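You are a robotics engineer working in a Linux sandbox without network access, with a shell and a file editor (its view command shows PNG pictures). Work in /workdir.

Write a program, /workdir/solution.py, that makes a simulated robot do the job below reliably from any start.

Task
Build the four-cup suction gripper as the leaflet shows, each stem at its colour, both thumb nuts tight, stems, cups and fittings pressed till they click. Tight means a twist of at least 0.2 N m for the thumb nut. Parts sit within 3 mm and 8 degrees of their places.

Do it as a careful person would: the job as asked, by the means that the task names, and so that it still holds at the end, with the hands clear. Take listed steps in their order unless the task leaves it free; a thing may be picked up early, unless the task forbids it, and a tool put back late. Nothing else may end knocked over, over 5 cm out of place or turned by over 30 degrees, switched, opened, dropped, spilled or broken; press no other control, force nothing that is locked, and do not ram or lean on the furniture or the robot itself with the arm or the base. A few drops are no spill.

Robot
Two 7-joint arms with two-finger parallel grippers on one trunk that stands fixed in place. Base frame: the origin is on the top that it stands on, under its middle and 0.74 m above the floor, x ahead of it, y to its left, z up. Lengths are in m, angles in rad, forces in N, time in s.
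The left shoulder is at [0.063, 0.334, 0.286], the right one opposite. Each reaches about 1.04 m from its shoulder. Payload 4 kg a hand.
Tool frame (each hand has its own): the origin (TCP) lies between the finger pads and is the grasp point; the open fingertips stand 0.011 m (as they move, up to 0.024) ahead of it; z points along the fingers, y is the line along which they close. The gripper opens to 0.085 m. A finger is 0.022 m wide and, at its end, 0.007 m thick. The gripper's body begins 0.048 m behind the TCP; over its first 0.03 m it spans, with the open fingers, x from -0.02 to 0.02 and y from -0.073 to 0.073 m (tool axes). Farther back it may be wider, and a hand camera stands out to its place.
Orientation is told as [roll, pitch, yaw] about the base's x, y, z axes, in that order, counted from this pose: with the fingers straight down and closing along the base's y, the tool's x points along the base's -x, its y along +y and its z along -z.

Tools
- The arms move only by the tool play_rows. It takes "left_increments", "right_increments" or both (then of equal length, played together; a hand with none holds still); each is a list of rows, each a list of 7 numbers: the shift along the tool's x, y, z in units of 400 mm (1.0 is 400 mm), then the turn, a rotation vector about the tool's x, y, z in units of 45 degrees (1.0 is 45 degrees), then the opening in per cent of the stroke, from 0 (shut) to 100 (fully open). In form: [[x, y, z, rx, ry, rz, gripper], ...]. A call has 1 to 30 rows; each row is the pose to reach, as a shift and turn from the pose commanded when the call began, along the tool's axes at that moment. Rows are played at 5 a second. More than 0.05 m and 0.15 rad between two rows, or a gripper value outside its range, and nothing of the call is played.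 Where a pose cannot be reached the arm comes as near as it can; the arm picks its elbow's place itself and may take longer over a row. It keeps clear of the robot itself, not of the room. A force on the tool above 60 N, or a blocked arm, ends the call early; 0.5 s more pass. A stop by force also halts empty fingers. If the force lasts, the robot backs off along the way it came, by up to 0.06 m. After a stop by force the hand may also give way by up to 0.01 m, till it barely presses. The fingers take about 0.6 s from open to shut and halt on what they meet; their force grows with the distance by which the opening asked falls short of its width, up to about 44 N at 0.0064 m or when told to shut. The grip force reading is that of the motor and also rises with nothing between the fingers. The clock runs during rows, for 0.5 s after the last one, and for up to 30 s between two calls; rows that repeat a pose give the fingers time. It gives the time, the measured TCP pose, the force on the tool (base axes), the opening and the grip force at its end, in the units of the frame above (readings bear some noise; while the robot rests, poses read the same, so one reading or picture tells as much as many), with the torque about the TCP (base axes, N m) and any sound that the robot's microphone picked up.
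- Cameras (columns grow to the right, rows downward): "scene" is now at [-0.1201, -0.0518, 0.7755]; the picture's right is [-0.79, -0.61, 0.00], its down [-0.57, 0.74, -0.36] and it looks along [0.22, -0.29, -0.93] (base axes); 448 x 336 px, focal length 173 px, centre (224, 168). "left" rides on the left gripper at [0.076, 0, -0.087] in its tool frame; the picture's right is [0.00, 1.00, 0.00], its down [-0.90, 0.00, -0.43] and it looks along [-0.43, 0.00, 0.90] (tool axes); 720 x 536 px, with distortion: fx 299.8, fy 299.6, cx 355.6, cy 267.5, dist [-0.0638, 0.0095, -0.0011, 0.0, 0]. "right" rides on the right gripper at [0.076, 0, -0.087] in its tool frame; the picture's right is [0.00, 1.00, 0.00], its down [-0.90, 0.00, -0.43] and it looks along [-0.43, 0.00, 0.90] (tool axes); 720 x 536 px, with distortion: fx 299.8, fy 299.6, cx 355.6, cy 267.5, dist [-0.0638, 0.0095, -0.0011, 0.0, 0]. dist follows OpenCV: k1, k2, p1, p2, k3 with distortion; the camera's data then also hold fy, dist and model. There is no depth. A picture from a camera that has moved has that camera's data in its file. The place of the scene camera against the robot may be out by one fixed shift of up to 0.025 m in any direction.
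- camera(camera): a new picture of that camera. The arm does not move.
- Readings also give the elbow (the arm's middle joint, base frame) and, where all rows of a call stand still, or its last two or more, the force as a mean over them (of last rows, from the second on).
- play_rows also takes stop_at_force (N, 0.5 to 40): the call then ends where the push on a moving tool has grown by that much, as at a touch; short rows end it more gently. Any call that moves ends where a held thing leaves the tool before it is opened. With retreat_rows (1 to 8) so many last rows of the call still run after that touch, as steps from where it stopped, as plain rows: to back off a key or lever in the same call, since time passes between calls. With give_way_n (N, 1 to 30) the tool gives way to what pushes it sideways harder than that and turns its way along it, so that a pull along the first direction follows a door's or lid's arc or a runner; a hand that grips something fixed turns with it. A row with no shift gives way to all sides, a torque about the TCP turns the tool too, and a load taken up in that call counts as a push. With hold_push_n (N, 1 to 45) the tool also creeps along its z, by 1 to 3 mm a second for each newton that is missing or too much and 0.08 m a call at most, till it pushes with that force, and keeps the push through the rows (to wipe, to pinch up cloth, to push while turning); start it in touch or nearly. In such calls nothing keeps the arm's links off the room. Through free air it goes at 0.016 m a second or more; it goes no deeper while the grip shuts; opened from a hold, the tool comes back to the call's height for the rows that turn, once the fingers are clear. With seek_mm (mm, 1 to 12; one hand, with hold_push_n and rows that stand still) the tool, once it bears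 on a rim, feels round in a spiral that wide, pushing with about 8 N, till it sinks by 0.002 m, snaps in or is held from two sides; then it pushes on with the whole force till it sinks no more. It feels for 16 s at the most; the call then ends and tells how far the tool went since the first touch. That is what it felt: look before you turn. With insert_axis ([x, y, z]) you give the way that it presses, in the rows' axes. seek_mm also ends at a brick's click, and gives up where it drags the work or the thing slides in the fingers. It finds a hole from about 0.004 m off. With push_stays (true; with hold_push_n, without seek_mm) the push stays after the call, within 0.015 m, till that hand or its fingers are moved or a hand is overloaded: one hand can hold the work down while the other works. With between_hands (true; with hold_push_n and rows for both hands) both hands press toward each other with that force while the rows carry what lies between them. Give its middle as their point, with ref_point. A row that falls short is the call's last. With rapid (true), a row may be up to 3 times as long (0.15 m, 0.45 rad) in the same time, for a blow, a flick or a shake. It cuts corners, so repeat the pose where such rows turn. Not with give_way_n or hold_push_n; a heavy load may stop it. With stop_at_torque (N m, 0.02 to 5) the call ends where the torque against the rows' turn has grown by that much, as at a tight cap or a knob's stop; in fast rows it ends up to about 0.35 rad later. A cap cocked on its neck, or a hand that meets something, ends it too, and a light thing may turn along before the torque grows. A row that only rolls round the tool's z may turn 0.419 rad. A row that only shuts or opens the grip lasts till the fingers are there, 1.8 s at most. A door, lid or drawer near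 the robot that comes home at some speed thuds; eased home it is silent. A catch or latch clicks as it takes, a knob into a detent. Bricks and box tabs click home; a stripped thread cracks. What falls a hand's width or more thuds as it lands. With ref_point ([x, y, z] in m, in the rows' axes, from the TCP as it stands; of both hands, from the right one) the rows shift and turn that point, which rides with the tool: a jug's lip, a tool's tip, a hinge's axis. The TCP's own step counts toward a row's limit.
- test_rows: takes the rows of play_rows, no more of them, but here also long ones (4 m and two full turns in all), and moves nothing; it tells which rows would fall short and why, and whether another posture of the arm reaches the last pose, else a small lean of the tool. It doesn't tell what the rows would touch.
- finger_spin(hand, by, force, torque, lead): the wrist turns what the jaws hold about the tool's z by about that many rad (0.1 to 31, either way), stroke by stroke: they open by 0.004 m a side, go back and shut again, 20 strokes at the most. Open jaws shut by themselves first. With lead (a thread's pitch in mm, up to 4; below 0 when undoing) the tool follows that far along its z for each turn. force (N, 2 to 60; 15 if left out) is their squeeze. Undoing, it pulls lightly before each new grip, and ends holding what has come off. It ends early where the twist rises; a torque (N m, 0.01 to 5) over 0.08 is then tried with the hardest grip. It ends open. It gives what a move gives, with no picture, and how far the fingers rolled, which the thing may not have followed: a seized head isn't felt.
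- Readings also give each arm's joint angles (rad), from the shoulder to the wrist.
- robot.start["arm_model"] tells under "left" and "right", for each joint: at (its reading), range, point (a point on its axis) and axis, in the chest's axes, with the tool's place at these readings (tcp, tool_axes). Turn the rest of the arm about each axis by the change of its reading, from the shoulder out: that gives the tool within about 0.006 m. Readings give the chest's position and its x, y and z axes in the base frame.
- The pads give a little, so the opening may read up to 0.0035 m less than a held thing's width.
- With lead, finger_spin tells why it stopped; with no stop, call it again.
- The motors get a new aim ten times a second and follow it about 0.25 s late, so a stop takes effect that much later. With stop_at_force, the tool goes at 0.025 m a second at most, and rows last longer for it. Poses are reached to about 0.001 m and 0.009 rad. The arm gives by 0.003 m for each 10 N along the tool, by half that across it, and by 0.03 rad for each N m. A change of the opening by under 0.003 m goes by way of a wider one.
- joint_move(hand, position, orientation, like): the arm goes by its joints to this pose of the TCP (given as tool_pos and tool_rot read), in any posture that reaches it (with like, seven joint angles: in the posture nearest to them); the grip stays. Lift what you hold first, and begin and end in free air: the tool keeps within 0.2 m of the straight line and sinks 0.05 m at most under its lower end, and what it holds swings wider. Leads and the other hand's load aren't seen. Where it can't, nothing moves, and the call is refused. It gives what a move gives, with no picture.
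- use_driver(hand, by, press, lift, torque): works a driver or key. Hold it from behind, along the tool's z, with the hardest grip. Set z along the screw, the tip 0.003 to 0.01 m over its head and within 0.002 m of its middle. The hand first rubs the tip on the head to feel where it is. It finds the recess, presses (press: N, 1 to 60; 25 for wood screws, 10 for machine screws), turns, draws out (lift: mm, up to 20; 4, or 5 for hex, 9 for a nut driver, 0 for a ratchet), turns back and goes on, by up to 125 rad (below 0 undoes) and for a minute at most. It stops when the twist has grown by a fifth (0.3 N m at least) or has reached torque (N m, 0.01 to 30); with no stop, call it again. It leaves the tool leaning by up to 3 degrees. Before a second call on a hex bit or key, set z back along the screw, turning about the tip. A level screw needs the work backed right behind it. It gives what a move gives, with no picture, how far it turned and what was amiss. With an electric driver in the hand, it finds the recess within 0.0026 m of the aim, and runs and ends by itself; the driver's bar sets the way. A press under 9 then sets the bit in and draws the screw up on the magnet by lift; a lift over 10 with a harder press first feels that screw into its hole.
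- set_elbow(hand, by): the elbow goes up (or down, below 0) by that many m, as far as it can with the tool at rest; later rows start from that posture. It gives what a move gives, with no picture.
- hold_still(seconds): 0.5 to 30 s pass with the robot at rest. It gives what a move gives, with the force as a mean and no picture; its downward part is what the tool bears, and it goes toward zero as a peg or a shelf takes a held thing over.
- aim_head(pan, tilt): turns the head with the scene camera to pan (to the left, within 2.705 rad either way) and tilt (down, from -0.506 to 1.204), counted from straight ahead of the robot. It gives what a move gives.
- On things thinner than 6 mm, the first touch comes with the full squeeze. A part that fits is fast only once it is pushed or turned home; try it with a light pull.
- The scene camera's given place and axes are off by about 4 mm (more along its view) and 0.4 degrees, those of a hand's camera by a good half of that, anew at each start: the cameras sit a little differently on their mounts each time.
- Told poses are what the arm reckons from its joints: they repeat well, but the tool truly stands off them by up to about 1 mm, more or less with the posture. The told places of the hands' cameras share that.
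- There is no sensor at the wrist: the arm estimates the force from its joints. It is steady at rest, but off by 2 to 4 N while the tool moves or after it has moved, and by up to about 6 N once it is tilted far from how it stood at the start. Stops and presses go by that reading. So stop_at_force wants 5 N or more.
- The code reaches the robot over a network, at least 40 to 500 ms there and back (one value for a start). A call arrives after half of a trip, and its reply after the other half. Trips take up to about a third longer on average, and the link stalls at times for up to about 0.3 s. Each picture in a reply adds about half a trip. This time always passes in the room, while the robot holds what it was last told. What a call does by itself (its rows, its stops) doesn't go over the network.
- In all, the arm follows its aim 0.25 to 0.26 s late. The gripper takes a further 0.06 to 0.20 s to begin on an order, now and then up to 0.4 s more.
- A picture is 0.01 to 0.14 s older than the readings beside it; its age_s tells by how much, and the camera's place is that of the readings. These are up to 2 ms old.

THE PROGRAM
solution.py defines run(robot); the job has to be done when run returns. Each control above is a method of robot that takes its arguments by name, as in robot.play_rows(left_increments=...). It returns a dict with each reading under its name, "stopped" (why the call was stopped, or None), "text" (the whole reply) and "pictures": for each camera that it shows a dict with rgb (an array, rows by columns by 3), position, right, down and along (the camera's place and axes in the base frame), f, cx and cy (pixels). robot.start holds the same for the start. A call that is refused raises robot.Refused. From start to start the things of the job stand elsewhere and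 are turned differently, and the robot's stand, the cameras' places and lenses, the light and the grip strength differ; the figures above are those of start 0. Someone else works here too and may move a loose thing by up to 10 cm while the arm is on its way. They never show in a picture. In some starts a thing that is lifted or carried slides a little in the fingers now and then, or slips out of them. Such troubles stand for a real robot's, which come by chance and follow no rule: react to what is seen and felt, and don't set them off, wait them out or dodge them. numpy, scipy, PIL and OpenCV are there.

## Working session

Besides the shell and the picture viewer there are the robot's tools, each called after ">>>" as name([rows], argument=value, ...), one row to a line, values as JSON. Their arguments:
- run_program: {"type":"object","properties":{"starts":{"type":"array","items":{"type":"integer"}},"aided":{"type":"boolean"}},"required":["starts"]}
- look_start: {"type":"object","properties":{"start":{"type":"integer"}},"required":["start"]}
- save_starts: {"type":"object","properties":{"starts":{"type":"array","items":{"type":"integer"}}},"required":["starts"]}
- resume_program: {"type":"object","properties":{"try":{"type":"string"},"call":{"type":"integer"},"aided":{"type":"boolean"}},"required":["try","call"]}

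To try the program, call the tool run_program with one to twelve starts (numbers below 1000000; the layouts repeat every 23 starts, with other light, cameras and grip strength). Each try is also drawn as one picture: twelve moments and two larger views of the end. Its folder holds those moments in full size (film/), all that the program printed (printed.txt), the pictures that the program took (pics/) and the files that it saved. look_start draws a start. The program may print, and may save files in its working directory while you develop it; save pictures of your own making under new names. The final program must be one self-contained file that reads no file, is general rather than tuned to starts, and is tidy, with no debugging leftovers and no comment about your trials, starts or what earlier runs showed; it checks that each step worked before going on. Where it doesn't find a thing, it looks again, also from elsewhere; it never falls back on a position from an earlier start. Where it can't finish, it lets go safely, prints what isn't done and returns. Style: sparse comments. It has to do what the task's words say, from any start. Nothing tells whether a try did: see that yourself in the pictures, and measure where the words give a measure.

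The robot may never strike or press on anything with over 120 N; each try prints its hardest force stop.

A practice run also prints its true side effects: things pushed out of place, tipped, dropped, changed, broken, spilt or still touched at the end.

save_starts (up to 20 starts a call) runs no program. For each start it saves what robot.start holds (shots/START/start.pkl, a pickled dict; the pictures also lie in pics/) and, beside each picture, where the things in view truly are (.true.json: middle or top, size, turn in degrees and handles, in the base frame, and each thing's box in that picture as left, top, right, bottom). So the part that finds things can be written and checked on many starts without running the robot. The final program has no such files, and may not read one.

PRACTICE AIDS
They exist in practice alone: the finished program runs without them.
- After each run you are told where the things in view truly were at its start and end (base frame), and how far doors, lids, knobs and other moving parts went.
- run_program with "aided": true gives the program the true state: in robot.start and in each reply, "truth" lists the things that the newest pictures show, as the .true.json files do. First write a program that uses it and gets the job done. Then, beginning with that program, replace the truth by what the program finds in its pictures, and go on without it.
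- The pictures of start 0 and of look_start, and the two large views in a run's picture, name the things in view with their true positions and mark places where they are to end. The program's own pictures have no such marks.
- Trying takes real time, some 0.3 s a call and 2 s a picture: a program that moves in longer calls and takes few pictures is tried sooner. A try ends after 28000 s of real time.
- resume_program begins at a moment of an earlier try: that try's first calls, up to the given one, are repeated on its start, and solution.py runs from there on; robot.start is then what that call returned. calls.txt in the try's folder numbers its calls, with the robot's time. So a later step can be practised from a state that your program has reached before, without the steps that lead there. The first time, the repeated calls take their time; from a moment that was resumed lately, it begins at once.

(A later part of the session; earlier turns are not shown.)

```bash
cd /workdir && cat src/i_job.py
```

```text
# ---------------------------------------------------------------- the job

WORK_X = 0.312
HELPER_REST = tool_at((0.45, 0.4, 0.28), np.pi / 2)
ATTEMPTS = 14
NUT_TORQUE, NIP_TORQUES = 0.24, (0.3, 0.38)
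SPIN_YAW = 3.7


class Job(Bench):
    def __init__(self, robot):
        super().__init__(robot)
        self.helper = Arm(self.link, "left")
        self.body_home, self.colours = None, ()
        self.heard = self.untraced = 0

    # ------------------------------------------------------------ getting ready

    def hunt(self, name, shape, level, point, single=False):
        for station, shots in self.rounds(np.array(point)):
            found = [entry for group in ([[shot] for shot in shots] if single else [shots])
                     for entry in find(shape, group, station, 0.3, level * MM)]
            merit, pose = max(found, key=lambda entry: entry[0], default=(0, None))
            if merit > PLAIN_MERIT:
                return pose, shots
        raise Trouble(f"the {name} is nowhere to be seen")

    def calibrate(self):
        """Finds how the camera sits on the hand from views all round the gasket and the plate."""
        eye, point = self.arm.eye, STATIONS[0]

        def adjust(sheets, reaches):
            def scene(v):
                return [Sight(shot, shape, pose @ flat(x, y, 0, yaw), camera=shot.tool @ eye.told @ frame(v[:3], v[3:6]))
                        for (shape, pose), (x, y, yaw) in zip(sheets, v[6:].reshape(-1, 3)) for shot in shots]

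            start = np.r_[(inverse(eye.told) @ eye.mount)[:3, 3], rotvec_of(inverse(eye.told) @ eye.mount), [0] * 3 * len(sheets)]
            values, _ = fit(scene, [2.5 * MM] * 3 + [0.005] * 3 + [5 * MM, 5 * MM, 0.03] * len(sheets), reaches, start)
            eye.mount = eye.told @ frame(values[:3], values[3:6])
            return scene(values)[0].pose

        for _ in range(3):
            eye.mount = eye.told
            gasket, shots = self.hunt(GASKET.name, GASKET.shape, GASKET.stands, point, single=True)
            point = gasket[:2, 3]
            for x, y, z, yaw in ((0, -0.04, 0.1, 250), (-0.03, -0.02, 0.09, 180), (0, 0.02, 0.1, 90)):
                self.go(self.arm.within_reach(tool_at((*point + (x, y), z), yaw * DEG)))
                shots.append(self.arm.look())
            gasket = adjust([(GASKET.shape, gasket)], (14, 10, 7, 5, 3, 2))
            plates = [(PLATE.shape, pose) for merit, pose in find(PLATE.shape, shots[-3:], point, 0.2, PLATE.stands * MM)
                      if merit > PLAIN_MERIT]
            gasket = adjust([(GASKET.shape, gasket)] + plates[:1], (3, 2, 1.5, 1.5))
            if min(merit_of(GASKET.shape, gasket, [shot]) for shot in shots) > PLAIN_MERIT:
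                return point, shots
        raise Trouble("the pictures of the gasket do not agree")

    def list_parts(self, point, shots, board, counts):
        for kind, count in counts:
            found = find(kind.shape, shots, point, 0.24, kind.stands * MM, self.things())
            relief = self.relief()
            poses = [pose for merit, pose in found if merit > PLAIN_MERIT and not relief.heights(pose[:3, 3])][:count]
            self.parts += [Part(kind, pose) for pose in poses]
            self.parts += [Part(kind, flat(*point), known=False) for _ in range(count - len(poses))]
        self.boards += [(board, pose) for _, pose in find(board, shots, point, 0.15, 0, self.things())[:1]]

    def survey(self):
        self.helper.move(HELPER_REST)
        point, shots = self.calibrate()
        self.list_parts(point, shots[:4], SHEET_BOARD, ((GASKET, 1), (PLATE, 1), (NUT, 2), (PLUG, 4)))
        self.find_body(STATIONS[1])
        self.body_home = self.body
        board, shots = self.hunt("second board", RACK_BOARD, 0, STATIONS[2])
        self.list_parts(board[:2, 3], shots, RACK_BOARD,
                        [(CUP, 4)] + [(kind, 1) for kind in (*STEMS.values(), SENSOR, COUPLER, SILENCER)])

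    def find_body(self, point):
        """Finds the body afresh, by its top layer; the lettering on its flange tells which way round it lies."""
        shape, top = self.layers()[-1] if self.body is not None else (BODY, frame())
        pose, shots = self.hunt("gripper body", shape, top[2, 3] / MM, point)
        body = at_height(pose, 0)

        def lettering(pose):
            strip = np.mgrid[-130:130:1.0, -47:-34:1.0, FLANGE_TOP:FLANGE_TOP + 1].reshape(3, -1).T * MM
            total = 0
            for shot in shots:
                seen = strip[~BODY.hides(strip, apply(inverse(pose), shot.camera[:3, 3]))]
                pixels = shot.project(apply(pose, seen))
                along = unit(shot.project(apply(pose, seen + (MM, 0, 0))) - pixels)
                total += (ramp(edge_strength(shot, pixels, along), FAINT_EDGE, CLEAR_EDGE) * sample(shot.free, pixels)).sum()
            return total

        ways = (body, body @ flat(0, 0, 0, np.pi))
        self.move_body(max(ways, key=lettering if self.body is None else lambda pose: pose[:, 0] @ self.body[:, 0]))

    def layers(self):
        return [(BODY, self.body)] + [part.thing for part in self.mounted((GASKET, PLATE))]

    def move_body(self, pose):
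        for part in self.parts:
            if part.mounted:
                part.pose = pose @ inverse(self.body) @ part.pose
        self.body = pose

    def follow_body(self, shot, calibrated=True):
        """Corrects the body's pose from a picture; tells whether it was still there."""
        others = [thing for thing in self.things() if thing[0].round and apart(thing[1], self.body) < 0.2]
        if self.load:
            others.append((self.load.kind.shape, shot.tool @ self.hold.pose))

        def scene(v):
            moved = [(shape, self.body @ flat(*v) @ inverse(self.body) @ pose) for shape, pose in self.layers()]
            return [Sight(shot, *layer, others + [other for other in moved if other is not layer]) for layer in moved]

        height, reaches = (0.01 * MM, (5, 3, 2, 1.5)) if calibrated else (3 * MM, (9, 9, 6, 4, 3, 2, 1.5))
        values, share = fit(scene, (3 * MM, 3 * MM, height, 0.02), reaches)
        if share > PLAIN_MERIT:
            self.move_body(at_height(self.body @ flat(*values), 0))
        return share > PLAIN_MERIT

    def draw_body_out(self):
        """Where the body lies too close to the right shoulder to be worked on, the left hand slides it forward."""
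        helper, lean = self.helper, 0.44
        between = np.mean([pose[1, 3] for _, pose in self.boards])
        for attempt in itertools.count():
            (x, y), skew = self.body[:2, 3], wrap(2 * yaw_of(self.body) - np.pi) / 2
            if -0.012 < x - WORK_X < 0.025 and abs(skew) < 8 * DEG:
                return
            if attempt == 4 or self.mounted(FITTINGS):
                raise Trouble("the body could not be brought within reach")
            self.go(tool_at((0.22, -0.72, VIEW_HEIGHT), np.pi))
            hold = tool_at((0, np.clip(self.arm.shoulder[1] + 0.045 + 0.01 * attempt - y, 0.005, 0.04), 0.04), np.pi / 2, lean)
            grip = flat(x, y, 0, skew) @ hold
            helper.move(shifted(grip, (0.1, 0.2, 0.17)), shifted(grip, (0.03, 0.055, 0.1)), backed(grip, 0.06), rest=1)
            if self.follow_body(helper.look(), calibrated=False) and helper.creep(grip, 10) < 6 * MM:
                helper.set_grip(0)
                if abs(helper.opening / MM - BODY_WIDTH) < 4:
                    helper.move(flat(WORK_X + 0.012, between, 0.001) @ hold, step=0.008, rest=3, free=False)
                helper.set_grip(STROKE)
            for _ in range(2):
                lifted = at_height(helper.aim, max(helper.aim[2, 3], 0.11))
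                if not helper.move(lifted, shifted(lifted, (0.05, 0.15, 0.09)), HELPER_REST)["stopped"]:
                    break
            self.find_body((WORK_X, between))

    def get_ready(self):
        self.survey()
        self.draw_body_out()

    # ------------------------------------------------------------ any part

    def install(self, kind, port, finish):
        """Brings the nearest part of a kind to its place; finish() makes it fast there and checks it."""
        part = min((part for part in self.parts if part.kind is kind and not part.mounted),
                   key=lambda part: apart(part.pose, self.body) + (not part.known))
        part.port, finished = port, 0
        for _ in range(ATTEMPTS):
            try:
                if self.load and len(part.failed) > 1:
                    self.set_down()
                if not self.load:
                    if not part.known:
                        self.seek(part)
                    if not self.on_place(part) or kind in FITTINGS or finished > 1 + 2 * (kind is NUT):
                        self.draw_body_out()
                        self.take(part)
                        finished = 0
                if self.load and not self.offer(part):
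                    self.set_down()
                    continue
                finished += 1
                finish(part)
                part.pose, part.mounted, part.known = self.place(part, kind.seated), True, True
                return
            except Mishap as mishap:
                print(f"{kind.name}: {mishap}; trying again")
                self.recover(part)
        raise Trouble(f"the {kind.name} could not be fitted")

    def recover(self, part):
        arm = self.arm
        if self.load and (arm.opening < 0.004 or arm.read("grip_force") < 2):
            lost = arm.aim @ self.hold.pose
            part.pose, self.load = shifted(lost, (part.pose - lost)[:3, 3].clip(-0.05, 0.05)), None
        if self.load:
            part.failed.append(arm.aim)
            arm.creep(raised(arm.aim, 0.025), 12)
        else:
            if arm.read("grip_force") > 2 or arm.aim[2, 3] < 0.13:
                self.let_go()
            part.known = False

    def on_place(self, part):
        kind = part.kind
        offset = inverse(self.place(part, 0)) @ part.pose
        x, y, foot = (apply(offset, kind.shape.middle) - kind.shape.middle) / MM
        aligned = kind.shape.round or offset[0, 0] > 0.99 or kind is GASKET and offset[0, 0] < -0.99
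        return np.hypot(x, y) < 3 and kind.seated - 4 < foot < kind.lowered + 2 and tilt_of(offset) < 20 * DEG and aligned

    def seek(self, part):
        """Looks for a loose part where it may be, then all along the table; a doubtful find is looked at anew."""
        best, checked = (0, None, ()), []
        for station, shots in self.rounds(part.pose[:3, 3]):
            if norm(station - self.body[:2, 3]) < 0.17:
                if not any(map(self.follow_body, shots)):
                    self.find_body(self.body[:2, 3])
                if part.kind is PLUG and self.fell_into_pocket(part, shots):
                    return
            for merit, pose, _ in self.spot(part, shots, station, 0.3)[:3]:
                if merit > part.kind.sure and apart_flat(pose, shots[0].tool) < 0.13:
                    best = merit, pose, shots
                elif all(apart(pose, other) > 0.02 for other in checked):
                    checked.append(pose)
                    closer = self.spot(part, self.views(pose[:3, 3], (-1.3, 0.3, 1.3)), pose[:3, 3], 0.06)
                    best = max([best] + closer, key=lambda entry: entry[0])
                if best[0] > part.kind.sure:
                    return self.settle(part, *best[1:])
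        if best[0] < 0.8 * PLAIN_MERIT:
            raise Trouble(f"the {part.kind.name} is nowhere to be seen")
        self.settle(part, *best[1:])

    def aim_at_place(self, part, tool):
        """Looks at the load over its place; returns the tool pose that brings it in, if there is one."""
        kind, before = part.kind, self.hold
        hover = raised(tool, (kind.entry - kind.lowered + 20) * MM)
        self.go(hover if kind.shape.round else self.arm.within_reach(shifted(hover, (-0.055, 0, 0.02))))
        shot = self.arm.look()
        self.measure_hold(shot)
        if not self.follow_body(shot):
            self.find_body(self.body[:2, 3])
        place = self.place(part, kind.lowered)
        for stem in self.mounted(FITTINGS, part.port) if kind is CUP else ():
            hiding = self.things(stem) + [(kind.shape, shot.tool @ self.hold.pose)]
            seen, _ = refine(*stem.thing, [shot], STANDING / 3, hiding, (3, 2, 1.5))
            place = shifted(place, (seen - stem.pose)[:3, 3].clip(-MM, MM))
        seats = same_poses(kind, place)
        aimed = max(seats @ inverse(self.hold.pose), key=lambda pose: pose[:3, 1] @ tool[:3, 1])
        if apart(aimed, tool) < 8 * MM and abs(self.hold.askew - before.askew) < 4 * DEG:
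            return aimed
        return stance(self.arm, self.relief(), self.hold, seats, tool)

    def offer(self, part):
        """Carries the load to its place and lowers it in, unless it has to be gripped anew for that."""
        arm, kind = self.arm, part.kind
        depth = (kind.entry - kind.lowered) * MM
        tool = stance(arm, self.relief(), self.hold, same_poses(kind, self.place(part, kind.lowered)), arm.aim)
        for ahead, aside in ((0, 0), (0, 0), (1, 0), (-1, 0), (0, 1), (0, -1), (2.2, 0), (-2.2, 0)):
            if tool is not None:
                tool = self.aim_at_place(part, tool)
            if tool is None:
                return False
            goal = shifted(tool, (ahead * np.cross(tool[:3, 1], UP) + aside * tool[:3, 1]) * MM)
            if apart_flat(arm.aim, goal) > 0.01 or norm(rotvec_of(inverse(arm.aim) @ goal)) > 0.1:
                self.go(raised(goal, depth + 0.015))
            self.check_load(arm.move(raised(goal, depth + 0.012), raised(goal, depth + 0.003), step=0.008, rest=1))
            self.heard = len(self.link.sounds)
            if kind.shape.round:
                entered = arm.creep(goal, 10 if kind in FITTINGS else 6, 0.0015) < max(depth - 0.003, 0.002)
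            else:
                entered = self.lower_sheet(kind, goal)
            self.check_load(self.link.state)
            if entered:
                return True
            self.check_load(arm.move(raised(goal, depth + 0.01), step=0.006))
        raise Mishap("it does not go in")

    def lower_sheet(self, kind, goal):
        """The studs get thicker on the way down: there the sheet is rubbed round until it slips over."""
        arm, step = self.arm, raised(goal, (STUD_STEP - kind.lowered) * MM)
        if arm.creep(raised(step, 0.002), 6, 0.002) > 0.002:
            return False
        for inner, outer in ((0.4, 1.3), (0.8, 2.0), (1.2, 2.6)):
            low = at_height(goal, min(step[2, 3], arm.pose[2, 3]) - 0.002)
            spiral = np.linspace(inner, outer, 29) * MM * np.exp(0.63j * np.arange(29))
            arm.play([shifted(low, (point.real, point.imag, 0)) for point in spiral] + [low], free=False)
            if arm.creep(goal, 6, 0.002) < 0.0025:
                return True
        return False

    def look_at_place(self, part):
        top = self.place(part, part.kind.seated)[:3, 3] + 2 * part.kind.shape.middle
        self.go(self.arm.within_reach(tool_at(top + UP * 0.085, np.pi if part.kind.shape.round else np.pi / 2)), STROKE)
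        return self.arm.look()

    def check_seated(self, part):
        shape, part.pose = part.kind.shape, self.place(part, part.kind.seated)
        for closely in (False, True):
            shots = self.views(part.pose[:3, 3]) if closely else [self.look_at_place(part)]
            self.follow_body(shots[len(shots) // 2])
            seat, others = self.place(part, part.kind.seated), self.things(part)
            pose, _ = refine(shape, seat, shots, LOOSE / 3, others)
            points = [shape.middle] if shape.round else shape.hull
            if merit_of(shape, pose, shots, others) > 0.8 * PLAIN_MERIT and abs(apply(pose - seat, points)).max() < 2.2 * MM:
                return
        raise Mishap("it does not sit in its place")

    # ------------------------------------------------------------ plugs, gasket and plate

    def pocket_filled(self, port, shots):
        """A plug shows as a disc with a dark gap all round it."""
        spokes = np.arange(3, 11.1, 0.5)[:, None] * np.exp(1j * np.pi * np.arange(24) / 12)
        points = apply(self.body, np.dstack([port + spokes.real, spokes.imag, np.full(spokes.shape, BODY_TOP)]) * MM)
        greys = [sample(shot.rgb.mean(2), shot.project(points)) for shot in shots
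                 if sample(shot.free, shot.project(points)).mean() > 0.97]
        return bool(greys) and np.median([np.median(grey[10:].min(0)) / np.percentile(grey[:9] + 1, 10) for grey in greys]) < 0.73

    def empty_pockets(self):
        return set(PORTS) - {plug.port for plug in self.mounted((PLUG,))}

    def fell_into_pocket(self, part, shots):
        for port in self.empty_pockets():
            if self.pocket_filled(port, shots):
                part.port = port
                part.pose, part.known = self.place(part, PLUG.seated), True
                return True
        return False

    def drop_plug(self, part):
        if self.load:
            self.let_go()
        part.pose = self.place(part, PLUG.seated)
        if not self.pocket_filled(part.port, [self.look_at_place(part)]):
            raise Mishap("it is not in its pocket")

    def lay_sheet(self, part):
        if self.load:
            self.let_go(14)
        self.check_seated(part)

    def fit_plugs(self):
        for _ in PORTS:
            self.install(PLUG, max(self.empty_pockets()), self.drop_plug)

    def fit_gasket(self):
        self.install(GASKET, 0, self.lay_sheet)

    def fit_plate(self):
        self.install(PLATE, 0, self.lay_sheet)
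        shots = self.views(self.body[:3, 3], (-1.1, 0))
        marks = [apply(self.body, (np.mgrid[-9:10, -4:5, :1].reshape(3, -1).T + (port, MARK_Y, PLATE_TOP)) * MM) for port in PORTS]
        shares = {colour: [sum(sample(shot.coloured(colour) * shot.free, shot.project(mark)).mean() for shot in shots)
                           for mark in marks] for colour in STEMS}
        self.colours = max(itertools.permutations(STEMS), key=lambda order: sum(shares[c][k] for k, c in enumerate(order)))

    # ------------------------------------------------------------ thumb nuts

    def tighten_nut(self, part):
        """Spins the nut down until the twist has reached the torque, then nips it up."""
        arm = self.arm

        def tool(foot, yaw):
            return flat(*self.place(part, foot)[:3, 3], yaw) @ inverse(usual_hold(NUT).pose)

        def spin(foot, angle, torque):
            reply = arm.spin(angle, torque, THREAD_PITCH)
            if "hold nothing" in (reply["stopped"] or ""):
                raise Mishap("it is not on its stud")
            foot = max(foot - reply["fingers rolled"] * THREAD_PITCH / (2 * np.pi), NUT.seated)
            arm.move(tool(foot, yaw_of(arm.aim)), step=0.003, rest=1)
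            return foot, "rose to the torque" in (reply["stopped"] or "")

        if self.load:
            self.let_go(10)
        foot = np.clip(part.pose[2, 3] / MM, NUT.seated, THREAD_TOP)
        self.go(tool(STUD_TOP + 25, SPIN_YAW), (NUT.width + 9) * MM)
        if arm.creep(tool(foot, SPIN_YAW), 8) > 2 * MM:
            raise Mishap("the fingers met something")
        for _ in range(6):
            foot, tight = spin(foot, 11, NUT_TORQUE)
            if tight:
                break
        for torque in NIP_TORQUES if tight else ():
            spin(foot, 1.5, torque)
        self.let_go()
        arm.straighten()
        if not tight:
            raise Mishap("it does not get tight")
        self.check_seated(part)

    def fit_nuts(self):
        for stud in STUDS[::-1]:
            self.install(NUT, stud, self.tighten_nut)

    # ------------------------------------------------------------ parts that click

    def clicked(self):
        sounds = [sound for sound, _ in self.link.sounds[self.heard:]]
        return sounds[-1:] == ["snap"]

    def press(self, start, depths, most):
        """Goes down step by step until a click, or until the push has grown by the most that is allowed."""
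        arm = self.arm
        arm.move(start, step=0.003, rest=1, free=False)
        rest = arm.force[2]
        for depth in depths:
            if self.clicked() or arm.force[2] - rest > most:
                break
            arm.move(raised(start, -depth * MM), free=False)
        return self.clicked()

    def press_fitting(self, part):
        arm = self.arm
        start = raised(arm.aim, part.kind.lowered * MM - (arm.aim @ self.hold.pose)[2, 3])
        if not self.press(start, np.arange(1.5, 8, 0.8), 18):
            raise Mishap("it does not click")
        self.let_go()

    def press_again(self, part):
        """Takes hold of a fitting, from the side if it has a cup on; unless it clicks at that, draws it up and presses it in."""
        arm, kind = self.arm, part.kind
        cups = self.mounted((CUP,), part.port)
        hold = hold_at((0, 0, 27), kind.width, 0, -0.8) if cups else usual_hold(kind)
        tool = stance(arm, self.relief(part, *cups), hold, same_poses(kind, part.pose))
        if tool is None:
            raise Mishap("there is no room for the fingers")
        self.grasp(part, tool, kind.width, look=False)
        if self.come_loose() <= 0:
            return self.let_go()
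        arm.move(raised(arm.aim, 0.005), step=0.002, free=False)
        self.heard = len(self.link.sounds)
        self.press_fitting(part)

    def press_cup(self, part):
        """The cup is let go on its barb and pressed on its rim, so lightly that the stem under it stays fast."""
        arm, opening = self.arm, 0.021
        if self.load:
            self.let_go(8)
        else:
            self.heard = len(self.link.sounds)
        part.pose = self.place(part, CUP.seated)
        if any(sound == "snap" for sound, _ in self.link.sounds[self.heard:]):
            return
        rim = tool_at(part.pose[:3, 3] + UP * (CUP_HEIGHT * MM + finger_reach(opening)), np.pi)
        self.go(raised(rim, 0.022), opening)
        arm.creep(raised(rim, 0.005), 6, 0.004)
        self.press(raised(rim, 0.0025), np.arange(0.5, 5.1, 0.5), 7)
        arm.move(raised(rim, 0.02), step=0.01)
        if not any(sound == "snap" for sound, _ in self.link.sounds[self.heard:]):
            raise Mishap("it does not click")

    def come_loose(self):
        """How many of the parts that clicked have been heard to let go again."""
        clicks = sum(1 if sound == "snap" else -1 for sound, _ in self.link.sounds)
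        return len(self.mounted((*FITTINGS, CUP))) - clicks - self.untraced

    def click_in(self, kind, port):
        """Fits a part that clicks; if something was heard to come loose, presses the parts round there again."""
        self.install(kind, port, self.press_cup if kind is CUP else self.press_fitting)
        if self.come_loose() > 0:
            where = [place for sound, place in self.link.sounds if sound == "pop"][-1]
            nearest, *others = sorted(self.mounted(FITTINGS), key=lambda part: norm(part.pose[:2, 3] - where[:2]))
            for part in 2 * [nearest, *self.mounted((CUP,), nearest.port)] + [nearest] + others[:2]:
                if self.come_loose() <= 0:
                    break
                print(f"something came loose: pressing the {part.kind.name} again")
                try:
                    (self.press_cup if part.kind is CUP else self.press_again)(part)
                except Mishap:
                    self.let_go()
                part.pose = self.place(part, part.kind.seated)
        self.untraced += self.come_loose()

    def fit_fittings(self):
        for kind, port in ((COUPLER, AIR_IN), (SENSOR, 0), (SILENCER, EXHAUST)):
            self.click_in(kind, port)

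    def fit_stems(self):
        for colour, port in zip(self.colours, PORTS):
            self.click_in(STEMS[colour], port)

    def fit_cups(self):
        for port in PORTS:
            self.click_in(CUP, port)

    # ------------------------------------------------------------ tidying up

    def push_body_back(self):
        """Two fingertips on its front slide the finished gripper back to where the body lay."""
        def pushing(body):
            body = body if body[1, 0] > 0 else body @ flat(0, 0, 0, np.pi)
            return backed(body @ tool_at((0, -BODY_WIDTH / 2 * MM - 0.009, 0.019), np.pi / 2, -0.6), finger_reach(STROKE))

        arm = self.arm
        self.go(shifted(pushing(self.body), (0.012, 0, 0.03)), STROKE)
        arm.creep(shifted(pushing(self.body), (0.006, 0, 0)), 8)
        home = shifted(self.body_home, (0.005, self.body[1, 3] - self.body_home[1, 3], 0))
        arm.creep(pushing(home), 40)
        arm.move(shifted(arm.aim, (0.02, 0, 0.005)), shifted(arm.aim, (0.09, 0, 0.06)), shifted(arm.aim, (0.1, 0, 0.2)), step=0.025)
        arm.move(tool_at((0.36, home[1, 3], 0.24), np.pi))

    def give_up(self):
        try:
            if self.load:
                self.set_down()
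        except Mishap:
            self.arm.creep(at_height(self.arm.aim, 0.025), 6)
        self.let_go()


def run(robot):
    job = Job(robot)
    steps = [("finding the parts", job.get_ready), ("filter plugs", job.fit_plugs), ("gasket", job.fit_gasket),
             ("port plate", job.fit_plate), ("thumb nuts", job.fit_nuts), ("fittings", job.fit_fittings),
             ("stems", job.fit_stems), ("cups", job.fit_cups), ("putting the gripper back", job.push_body_back)]
    for number, (_, step) in enumerate(steps):
        try:
            step()
        except Exception as reason:
            print(f"Stopped: {reason}. Not done: {', '.join(name for name, _ in steps[number:])}.")
            with suppress(Mishap):
                job.give_up()
            return
    print("The gripper is built." + " A part was heard to come loose and may not be fast." * (job.untraced > 0))
```

```bash
cd /workdir && cat src/a_geom.py src/b_shot.py src/e_arm.py
```

```text
"""Builds the four-cup suction gripper in the order of its leaflet."""
import itertools
import re
from contextlib import suppress
from dataclasses import dataclass, field
from functools import cached_property, lru_cache

import cv2
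import numpy as np
from scipy.spatial import KDTree
from scipy.spatial.transform import Rotation

MM = 0.001
DEG = np.pi / 180
UP = np.array([0.0, 0.0, 1.0])


class Mishap(Exception):
    """An attempt went wrong and can be made again."""


class Trouble(Exception):
    """The job cannot go on."""


# ---------------------------------------------------------------- poses (4 x 4)

def frame(position=(0, 0, 0), rotvec=(0, 0, 0)):
    pose = np.eye(4)
    pose[:3, :3] = cv2.Rodrigues(np.array(rotvec, float))[0]
    pose[:3, 3] = position
    return pose


def flat(x, y, z=0.0, yaw=0.0):
    return frame((x, y, z), (0, 0, yaw))


def tool_at(position, yaw, pitch=0.0, roll=0.0):
    pose = frame(position)
    pose[:3, :3] = Rotation.from_euler("xyz", (roll, pitch, yaw)).as_matrix() @ np.diag([-1.0, 1, -1])
    return pose


def inverse(pose):
    out = np.eye(4)
    out[:3, :3] = pose[:3, :3].T
    out[:3, 3] = -pose[:3, :3].T @ pose[:3, 3]
    return out


def apply(pose, points):
    return np.asarray(points, float) @ pose[:3, :3].T + pose[:3, 3]


def shifted(pose, shift):
    return frame(shift) @ pose


def raised(pose, height):
    return shifted(pose, UP * height)


def at_height(pose, z):
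    return raised(pose, z - pose[2, 3])


def backed(tool, distance):
    return tool @ frame((0, 0, -distance))


def rotvec_of(pose):
    return Rotation.from_matrix(pose[:3, :3]).as_rotvec()


def yaw_of(pose):
    return np.arctan2(-pose[0, 1], pose[1, 1])


def wrap(angle):
    return (angle + np.pi) % (2 * np.pi) - np.pi


def norm(vector):
    return float(np.linalg.norm(vector))


def unit(vectors):
    return vectors / (np.linalg.norm(vectors, axis=-1, keepdims=True) + 1e-12)


def ramp(values, low, high):
    return np.clip((values - low) / (high - low), 0, 1)


def tilt_of(pose):
    return np.arccos(np.clip(pose[2, 2], -1, 1))


def nudged(pose, pivot, values):
    """The pose shifted by values[:3] and turned by values[3:] about a point of its own, along the outer axes."""
    point = apply(pose, pivot)
    return frame(point + values[:3], values[3:]) @ shifted(pose, -point)


def apart(a, b):
    return norm(a[:3, 3] - b[:3, 3])


def apart_flat(a, b):
    return norm(a[:2, 3] - b[:2, 3])


# ---------------------------------------------------------------- pictures

# hue and its leeway in degrees, least saturation
COLOURS = {"red": (0, 9, 0.45), "orange": (16, 10, 0.45), "brass": (45, 16, 0.28), "yellow": (48, 9, 0.55),
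           "green": (139, 13, 0.4), "teal": (164, 11, 0.42), "blue": (222, 9, 0.55), "purple": (270, 22, 0.28),
           "slate": (208, 12, 0.25), "vivid": (0, 180, 0.45)}
# most saturation, and the brightness that does not and that does count
GREYS = {"pale": (0.21, (0.3, 0.5)), "dark": (0.3, (0.65, 0.5))}
FAINT_EDGE, CLEAR_EDGE = 0.02, 0.07


class Shot:
    """A hand camera's picture together with the tool pose that it was taken from."""

    def __init__(self, picture, eye, tool, opening):
        self.eye, self.tool, self.opening = eye, tool, opening
        self.rgb = np.ascontiguousarray(np.asarray(picture["rgb"])[..., :3])
        self.focal = np.array([picture["f"], picture.get("fy", picture["f"])])
        self.centre = np.array([picture["cx"], picture["cy"]]) - 0.5
        self.dist = np.array(picture.get("dist", np.zeros(5)), float)
        level = 25 + cv2.GaussianBlur(self.rgb.mean(2, np.float32), (0, 0), 12)[..., None]
        self.slope = [cv2.Sobel(self.smooth, -1, dx, 1 - dx, scale=1 / 8) / level for dx in (1, 0)]
        self.free = self.beside_fingers()

    @property
    def smooth(self):
        return cv2.GaussianBlur(self.rgb.astype(np.float32), (0, 0), 0.8)

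    def beside_fingers(self):
        free = np.ones(self.rgb.shape[:2], np.float32)
        half, tip = self.opening / 2, finger_reach(self.opening)
        pad = [(x, half + y, tip + z) for x in (-0.012, 0.012)
               for y, z in ((-0.0005, 0.001), (0.009, 0.001), (0.015, -0.015), (0.016, -0.04), (0, -0.04))]
        link = [(x, half + y, tip + z) for x in (-0.014, 0.016)
                for y, z in ((0.003, -0.040), (0.031, -0.044), (0.08, -0.065), (0.0, -0.07))]
        for corners, side in itertools.product((pad, link), (1, -1)):
            pixels = self.project(np.array(corners) * (1, side, 1), self.eye.mount)
            cv2.fillConvexPoly(free, cv2.convexHull(pixels.round().astype(np.int32)), 0)
        palm = int(self.project((0.0, 0.0, -0.045), self.eye.mount)[1])
        free[:4] = free[palm:] = free[:, :4] = free[:, -4:] = 0
        return free

    @cached_property
    def hsv(self):
        """Hue, saturation and value, taking the pale table top as white."""
        hue, saturation, value = cv2.split(cv2.cvtColor(self.smooth / self.eye.tint, cv2.COLOR_RGB2HSV))
        bright = np.percentile(value, 95)
        pale = (saturation < 0.28) & (value > 0.6 * bright)
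        return hue, saturation, value / float(np.median(value[pale]) if pale.sum() > 500 else bright + 1e-3)

    @cached_property
    def blobs(self):
        """Patches that are brighter than all that is round them; long strips and lettering do not count."""
        value, disc = self.hsv[2], cv2.getStructuringElement(cv2.MORPH_ELLIPSE, (7, 7))
        plain, ground = cv2.morphologyEx(value, cv2.MORPH_CLOSE, disc), 0
        for end in 40 * np.exp(1j * np.pi * np.arange(16) / 16):
            x, y = round(end.real), round(end.imag)
            line = cv2.line(np.zeros((81, 81), np.uint8), (40 - x, 40 - y), (40 + x, 40 + y), 1)
            ground = np.maximum(ground, cv2.morphologyEx(plain, cv2.MORPH_OPEN, line | line[::-1, ::-1]))
        return ramp(cv2.morphologyEx(value, cv2.MORPH_OPEN, disc) / (ground + 0.02), 1.0, 1.08)

    def coloured(self, colour):
        hue, saturation, value = self.hsv
        if colour == "white":
            return self.coloured("pale") * self.blobs
        if colour in GREYS:
            most, brightness = GREYS[colour]
            return ramp(saturation, most + 0.05, most - 0.05) * ramp(value, *brightness)
        middle, leeway, least = COLOURS[colour]
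        return (ramp(abs((hue - middle + 180) % 360 - 180), leeway + 4, leeway - 2)
                * ramp(saturation, least - 0.08, least + 0.04) * ramp(value, 0.1, 0.2))

    def edge_field(self, blur):
        """Thinned edges as vectors of twice their angle, spread by blur pixels."""
        x, y = self.slope
        xx, yy, xy = (x * x).sum(2), (y * y).sum(2), (x * y).sum(2)
        strength = np.sqrt(xx + yy)
        crisp = (strength > 0.8 * cv2.dilate(strength, None)) & (strength > 1.15 * cv2.GaussianBlur(strength, (0, 0), 2))
        weight = ramp(strength, FAINT_EDGE, CLEAR_EDGE) * crisp * self.free
        vectors = np.dstack([xx - yy, 2 * xy]) * (weight / (xx + yy + 1e-9))[..., None]
        return cv2.GaussianBlur(vectors, (0, 0), blur) * 1.3 * blur

    @property
    def camera(self):
        return self.tool @ self.eye.mount

    def project(self, points, camera=None):
        local = apply(inverse(self.camera if camera is None else camera), points)
        depth = np.maximum(local[..., 2], 1e-3)
        x, y = local[..., 0] / depth, local[..., 1] / depth
        k1, k2, p1, p2, k3 = self.dist
        r2 = np.minimum(x * x + y * y, 4.0)
        radial = 1 + r2 * (k1 + r2 * (k2 + r2 * k3))
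        u = x * radial + 2 * p1 * x * y + p2 * (r2 + 2 * x * x)
        v = y * radial + p1 * (r2 + 2 * y * y) + 2 * p2 * x * y
        return np.stack([u, v], -1) * self.focal + self.centre

    def rays(self, pixels):
        seen = (np.asarray(pixels, float).reshape(-1, 1, 2) - self.centre) / self.focal
        plane = cv2.undistortPointsIter(seen, np.eye(3), self.dist, None, None, (1, 20, 0))[:, 0]
        return np.c_[plane, np.ones(len(plane))] @ self.camera[:3, :3].T

    def on_level(self, pixels, z):
        rays, origin = self.rays(pixels), self.camera[:3, 3]
        return origin + rays * ((z - origin[2]) / np.minimum(rays[:, 2:], -1e-3))


class Eye:
    """Where a hand camera sits on its tool, as told and as calibrated, and the tint that the table has for it."""

    def __init__(self, picture, tool):
        self.told = inverse(tool) @ camera_pose(picture)
        self.mount = self.told.copy()
        pixels = np.asarray(picture["rgb"])[..., :3].reshape(-1, 3).astype(np.float32)
        self.tint = np.median(pixels[pixels.sum(1) >= np.percentile(pixels.sum(1), 70)], 0) + 1


def finger_reach(opening):
    """How far the fingertips stand ahead of the TCP."""
    return np.sqrt(0.0572 ** 2 - (opening / 2 - 0.0053) ** 2) - 0.033


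def camera_pose(picture):
    pose = frame(picture["position"])
    axes = np.column_stack([picture[key] for key in ("right", "down", "along")])
    pose[:3, :3] = Rotation.from_matrix(axes).as_matrix()
    return pose


def sample(image, pixels):
    """Bilinear lookup; zero outside the image."""
    grid = np.clip(pixels, -9, 9999).astype(np.float32).reshape(-1, 2)
    padded = np.r_[grid, np.zeros((-len(grid) % 512 or 512, 2), np.float32)].reshape(-1, 512, 2)
    values = cv2.remap(image, padded, None, cv2.INTER_LINEAR)
    return values.reshape((-1,) + image.shape[2:])[:len(grid)].reshape(pixels.shape[:-1] + image.shape[2:])


# ---------------------------------------------------------------- arms

STROKE = 0.085
SCATTER = np.diag(np.repeat((0.4 * MM, 0.0015), 3) ** 2)
UPPER_ARM, FOREARM, HAND = 0.421, 0.314, 0.31


class Link:
    """The robot, its latest readings, and the clicks that it heard with the right hand's place at the time."""

    def __init__(self, robot):
        self.robot, self.state, self.sounds = robot, robot.start, []

    def call(self, name, **arguments):
        try:
            reply = getattr(self.robot, name)(**arguments)
        except self.robot.Refused as refusal:
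            raise Mishap(f"the robot refused a move ({refusal})") from refusal
        if "clock" in reply:
            self.state = reply
            self.sounds += [(sound, np.array(reply["right_tool_pos"]))
                            for sound in re.findall("snap|pop", reply.get("heard") or "")]
        return reply


def cut_short(reply):
    return bool(reply["stopped"]) or "out of reach" in reply["text"]


class Arm:
    def __init__(self, link, hand):
        self.link, self.hand = link, hand
        self.lose_aim()
        self.grip = STROKE
        self.shoulder = np.add(link.state["arm_model"][hand]["point"][1], link.state["chest position"])
        self.eye = Eye(link.state["pictures"][hand], self.pose)

    def read(self, name):
        return self.link.state[f"{self.hand}_{name}"]

    @property
    def pose(self):
        roll, pitch, yaw = self.read("tool_rot")
        return tool_at(self.read("tool_pos"), yaw, pitch, roll)

    @property
    def opening(self):
        return self.read("opening")

    @property
    def force(self):
        return np.array(self.read("ft_force"))

    def play(self, poses, free=True, grip=None, **options):
        """One row for each pose; a new grip sets in once the hand is under way."""
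        rows = []
        for number, pose in enumerate(poses):
            if grip is not None and number == min(3, len(poses) - 1):
                self.grip = grip
            step = inverse(self.aim) @ pose
            rows.append([*(step[:3, 3] / 0.4), *(rotvec_of(step) / (np.pi / 4)), 100 * ramp(self.grip, 0, STROKE)])
        reply = self.link.call("play_rows", **{f"{self.hand}_increments": np.array(rows).tolist()}, **options)
        if cut_short(reply) or "hold_push_n" in options:
            self.lose_aim()
        else:
            self.follow_aim(poses[-1], free)
        return reply

    def lose_aim(self):
        self.aim, self.doubt = self.pose, np.diag(np.repeat((2 * MM, 0.01), 3) ** 2)

    def follow_aim(self, aim, free):
        """Rows count from the commanded pose, which is not told: filter it from the readings in free air."""
        lever = np.eye(6)
        lever[:3, 3:] = np.cross(np.eye(3), self.aim[:3, 3] - aim[:3, 3])
        self.aim, self.doubt = aim, lever @ self.doubt @ lever.T + SCATTER / 100
        if free:
            error = np.r_[self.pose[:3, 3] - aim[:3, 3], rotvec_of(self.pose @ inverse(aim))]
            weight = np.linalg.inv(self.doubt + SCATTER)
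            if error @ weight @ error > 40:
                return self.lose_aim()
            change = self.doubt @ weight @ error
            self.doubt = self.doubt - self.doubt @ weight @ self.doubt
            self.aim = frame(aim[:3, 3] + change[:3], change[3:]) @ shifted(aim, -aim[:3, 3])

    def path(self, goals, step, turn=0.14):
        poses, here = [], self.aim
        for goal in goals:
            shift, spin = goal[:3, 3] - here[:3, 3], rotvec_of(inverse(here) @ goal)
            count = int(max(norm(shift) / step, norm(spin) / turn)) + 1
            poses += [shifted(here, shift * k) @ frame(rotvec=spin * k) for k in np.arange(1, count + 1) / count]
            here = goal
        return poses

    def move(self, *goals, step=0.045, rest=0, **options):
        poses = self.path(goals, step) + [goals[-1]] * rest
        while len(poses) > 28:
            reply = self.play(poses[:24], **{**options, "free": False})
            poses = poses[24:]
            if cut_short(reply):
                return reply
        return self.play(poses, **options)

    def creep(self, goal, force, step=0.005):
        """Moves until the goal or a touch that holds up a second time. Returns how far it stayed short."""
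        short = np.inf
        for _ in range(6):
            if not cut_short(self.move(goal, step=step, free=False, stop_at_force=force)):
                return 0.0
            before, short = short, apart(self.pose, goal)
            if short < 1.5 * MM or before - short < 1.5 * MM:
                break
        return short

    def posture(self, poses):
        """The wrist's distance from the shoulder, its bearing and its bend, and the hand's twist."""
        wrist = poses[..., :3, 3] - HAND * poses[..., :3, 2] - self.shoulder
        distance, out = np.linalg.norm(wrist, axis=-1), unit(wrist[..., :2])
        spread = (FOREARM ** 2 + distance ** 2 - UPPER_ARM ** 2) / (2 * FOREARM * distance)
        forearm = np.arcsin(spread.clip(-1, 1)) + np.arcsin(wrist[..., 2] / distance)
        lean = np.arctan2((poses[..., :2, 2] * out).sum(-1), -poses[..., 2, 2])
        bearing = np.arctan2(out[..., 1], out[..., 0])
        heading = np.arctan2(poses[..., 1, 0] + poses[..., 0, 1], poses[..., 0, 0] - poses[..., 1, 1])
        return distance, bearing, forearm - lean, wrap(heading - bearing)

    def cramped(self, poses):
        """The elbow is folded up, the wrist is straight, or the upper arm would have to lean back."""
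        distance, _, bend, _ = self.posture(poses)
        over = poses[..., :3, 3] - HAND * poses[..., :3, 2] - self.shoulder - UPPER_ARM * UP
        return (distance < 0.253) | (bend < 0.16) | (np.linalg.norm(over, axis=-1) < FOREARM + 0.02)

    def reaches(self, poses):
        """Within the joints' ranges, with the wrist in front of the trunk and of the other arm."""
        distance, _, bend, twist = self.posture(poses)
        wrist = poses[..., :3, 3] - HAND * poses[..., :3, 2]
        clear = wrist[..., 0] > 0.055 + (wrist[..., 1] + self.shoulder[1] + 0.22).clip(0)
        return clear & ~self.cramped(poses) & (distance < 0.71) & (bend < 1.9) & (abs(twist) < 2.4)

    def within_reach(self, pose):
        out = unit((pose[:3, 3] - self.shoulder) * (1, 1, 0))
        while self.cramped(pose) and norm(pose[:3, 3] - self.shoulder) < 0.6:
            pose = shifted(pose, 2 * MM * out)
        return pose

    def route(self, goal, count=120):
        """Close-set poses from here to the goal that stay out of the shoulder's way and keep the hand untwisted."""
        ends = np.array([self.aim, goal])
        _, bearing, _, twist = self.posture(ends)
        yaws = bearing + twist + np.pi
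        numbers = [np.r_[end[:3, 3], rotvec_of(end @ inverse(tool_at((0, 0, 0), yaw))), yaw] for end, yaw in zip(ends, yaws)]
        between = [self.within_reach(frame(n[:3], n[3:6]) @ tool_at((0, 0, 0), n[6])) for n in np.linspace(*numbers, count)]
        return np.array([self.aim, *between[1:-1], goal])

    def straighten(self):
        """Lifts the hand and, if the robot lets it, brings the elbow back over the line from shoulder to wrist."""
        for height in (0.21, 0.24, 0.28):
            if cut_short(self.move(self.within_reach(at_height(self.aim, max(self.aim[2, 3], height))), step=0.03)):
                self.creep(shifted(self.aim, 0.06 * unit(self.shoulder + (0.4, 0, 0) - self.aim[:3, 3])), 8)
            _, bearing, _, twist = self.posture(self.aim)
            with suppress(Mishap):
                self.link.call("joint_move", hand=self.hand, position=self.aim[:3, 3].tolist(),
                               orientation=self.read("tool_rot"), like=[float(bearing), 0.3, 0, 2.1, 0, 0.8, float(twist)])
                return self.lose_aim()

    def spin(self, angle, torque, pitch):
        reply = self.link.call("finger_spin", hand=self.hand, by=angle, torque=torque, lead=pitch, force=30)
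        self.lose_aim()
        self.grip = self.opening
        return reply

    def set_grip(self, width):
        return self.play([self.aim], free=False, grip=width)

    def look(self):
        picture = self.link.call("camera", camera=self.hand)["pictures"][self.hand]
        return Shot(picture, self.eye, self.pose, self.opening)
```

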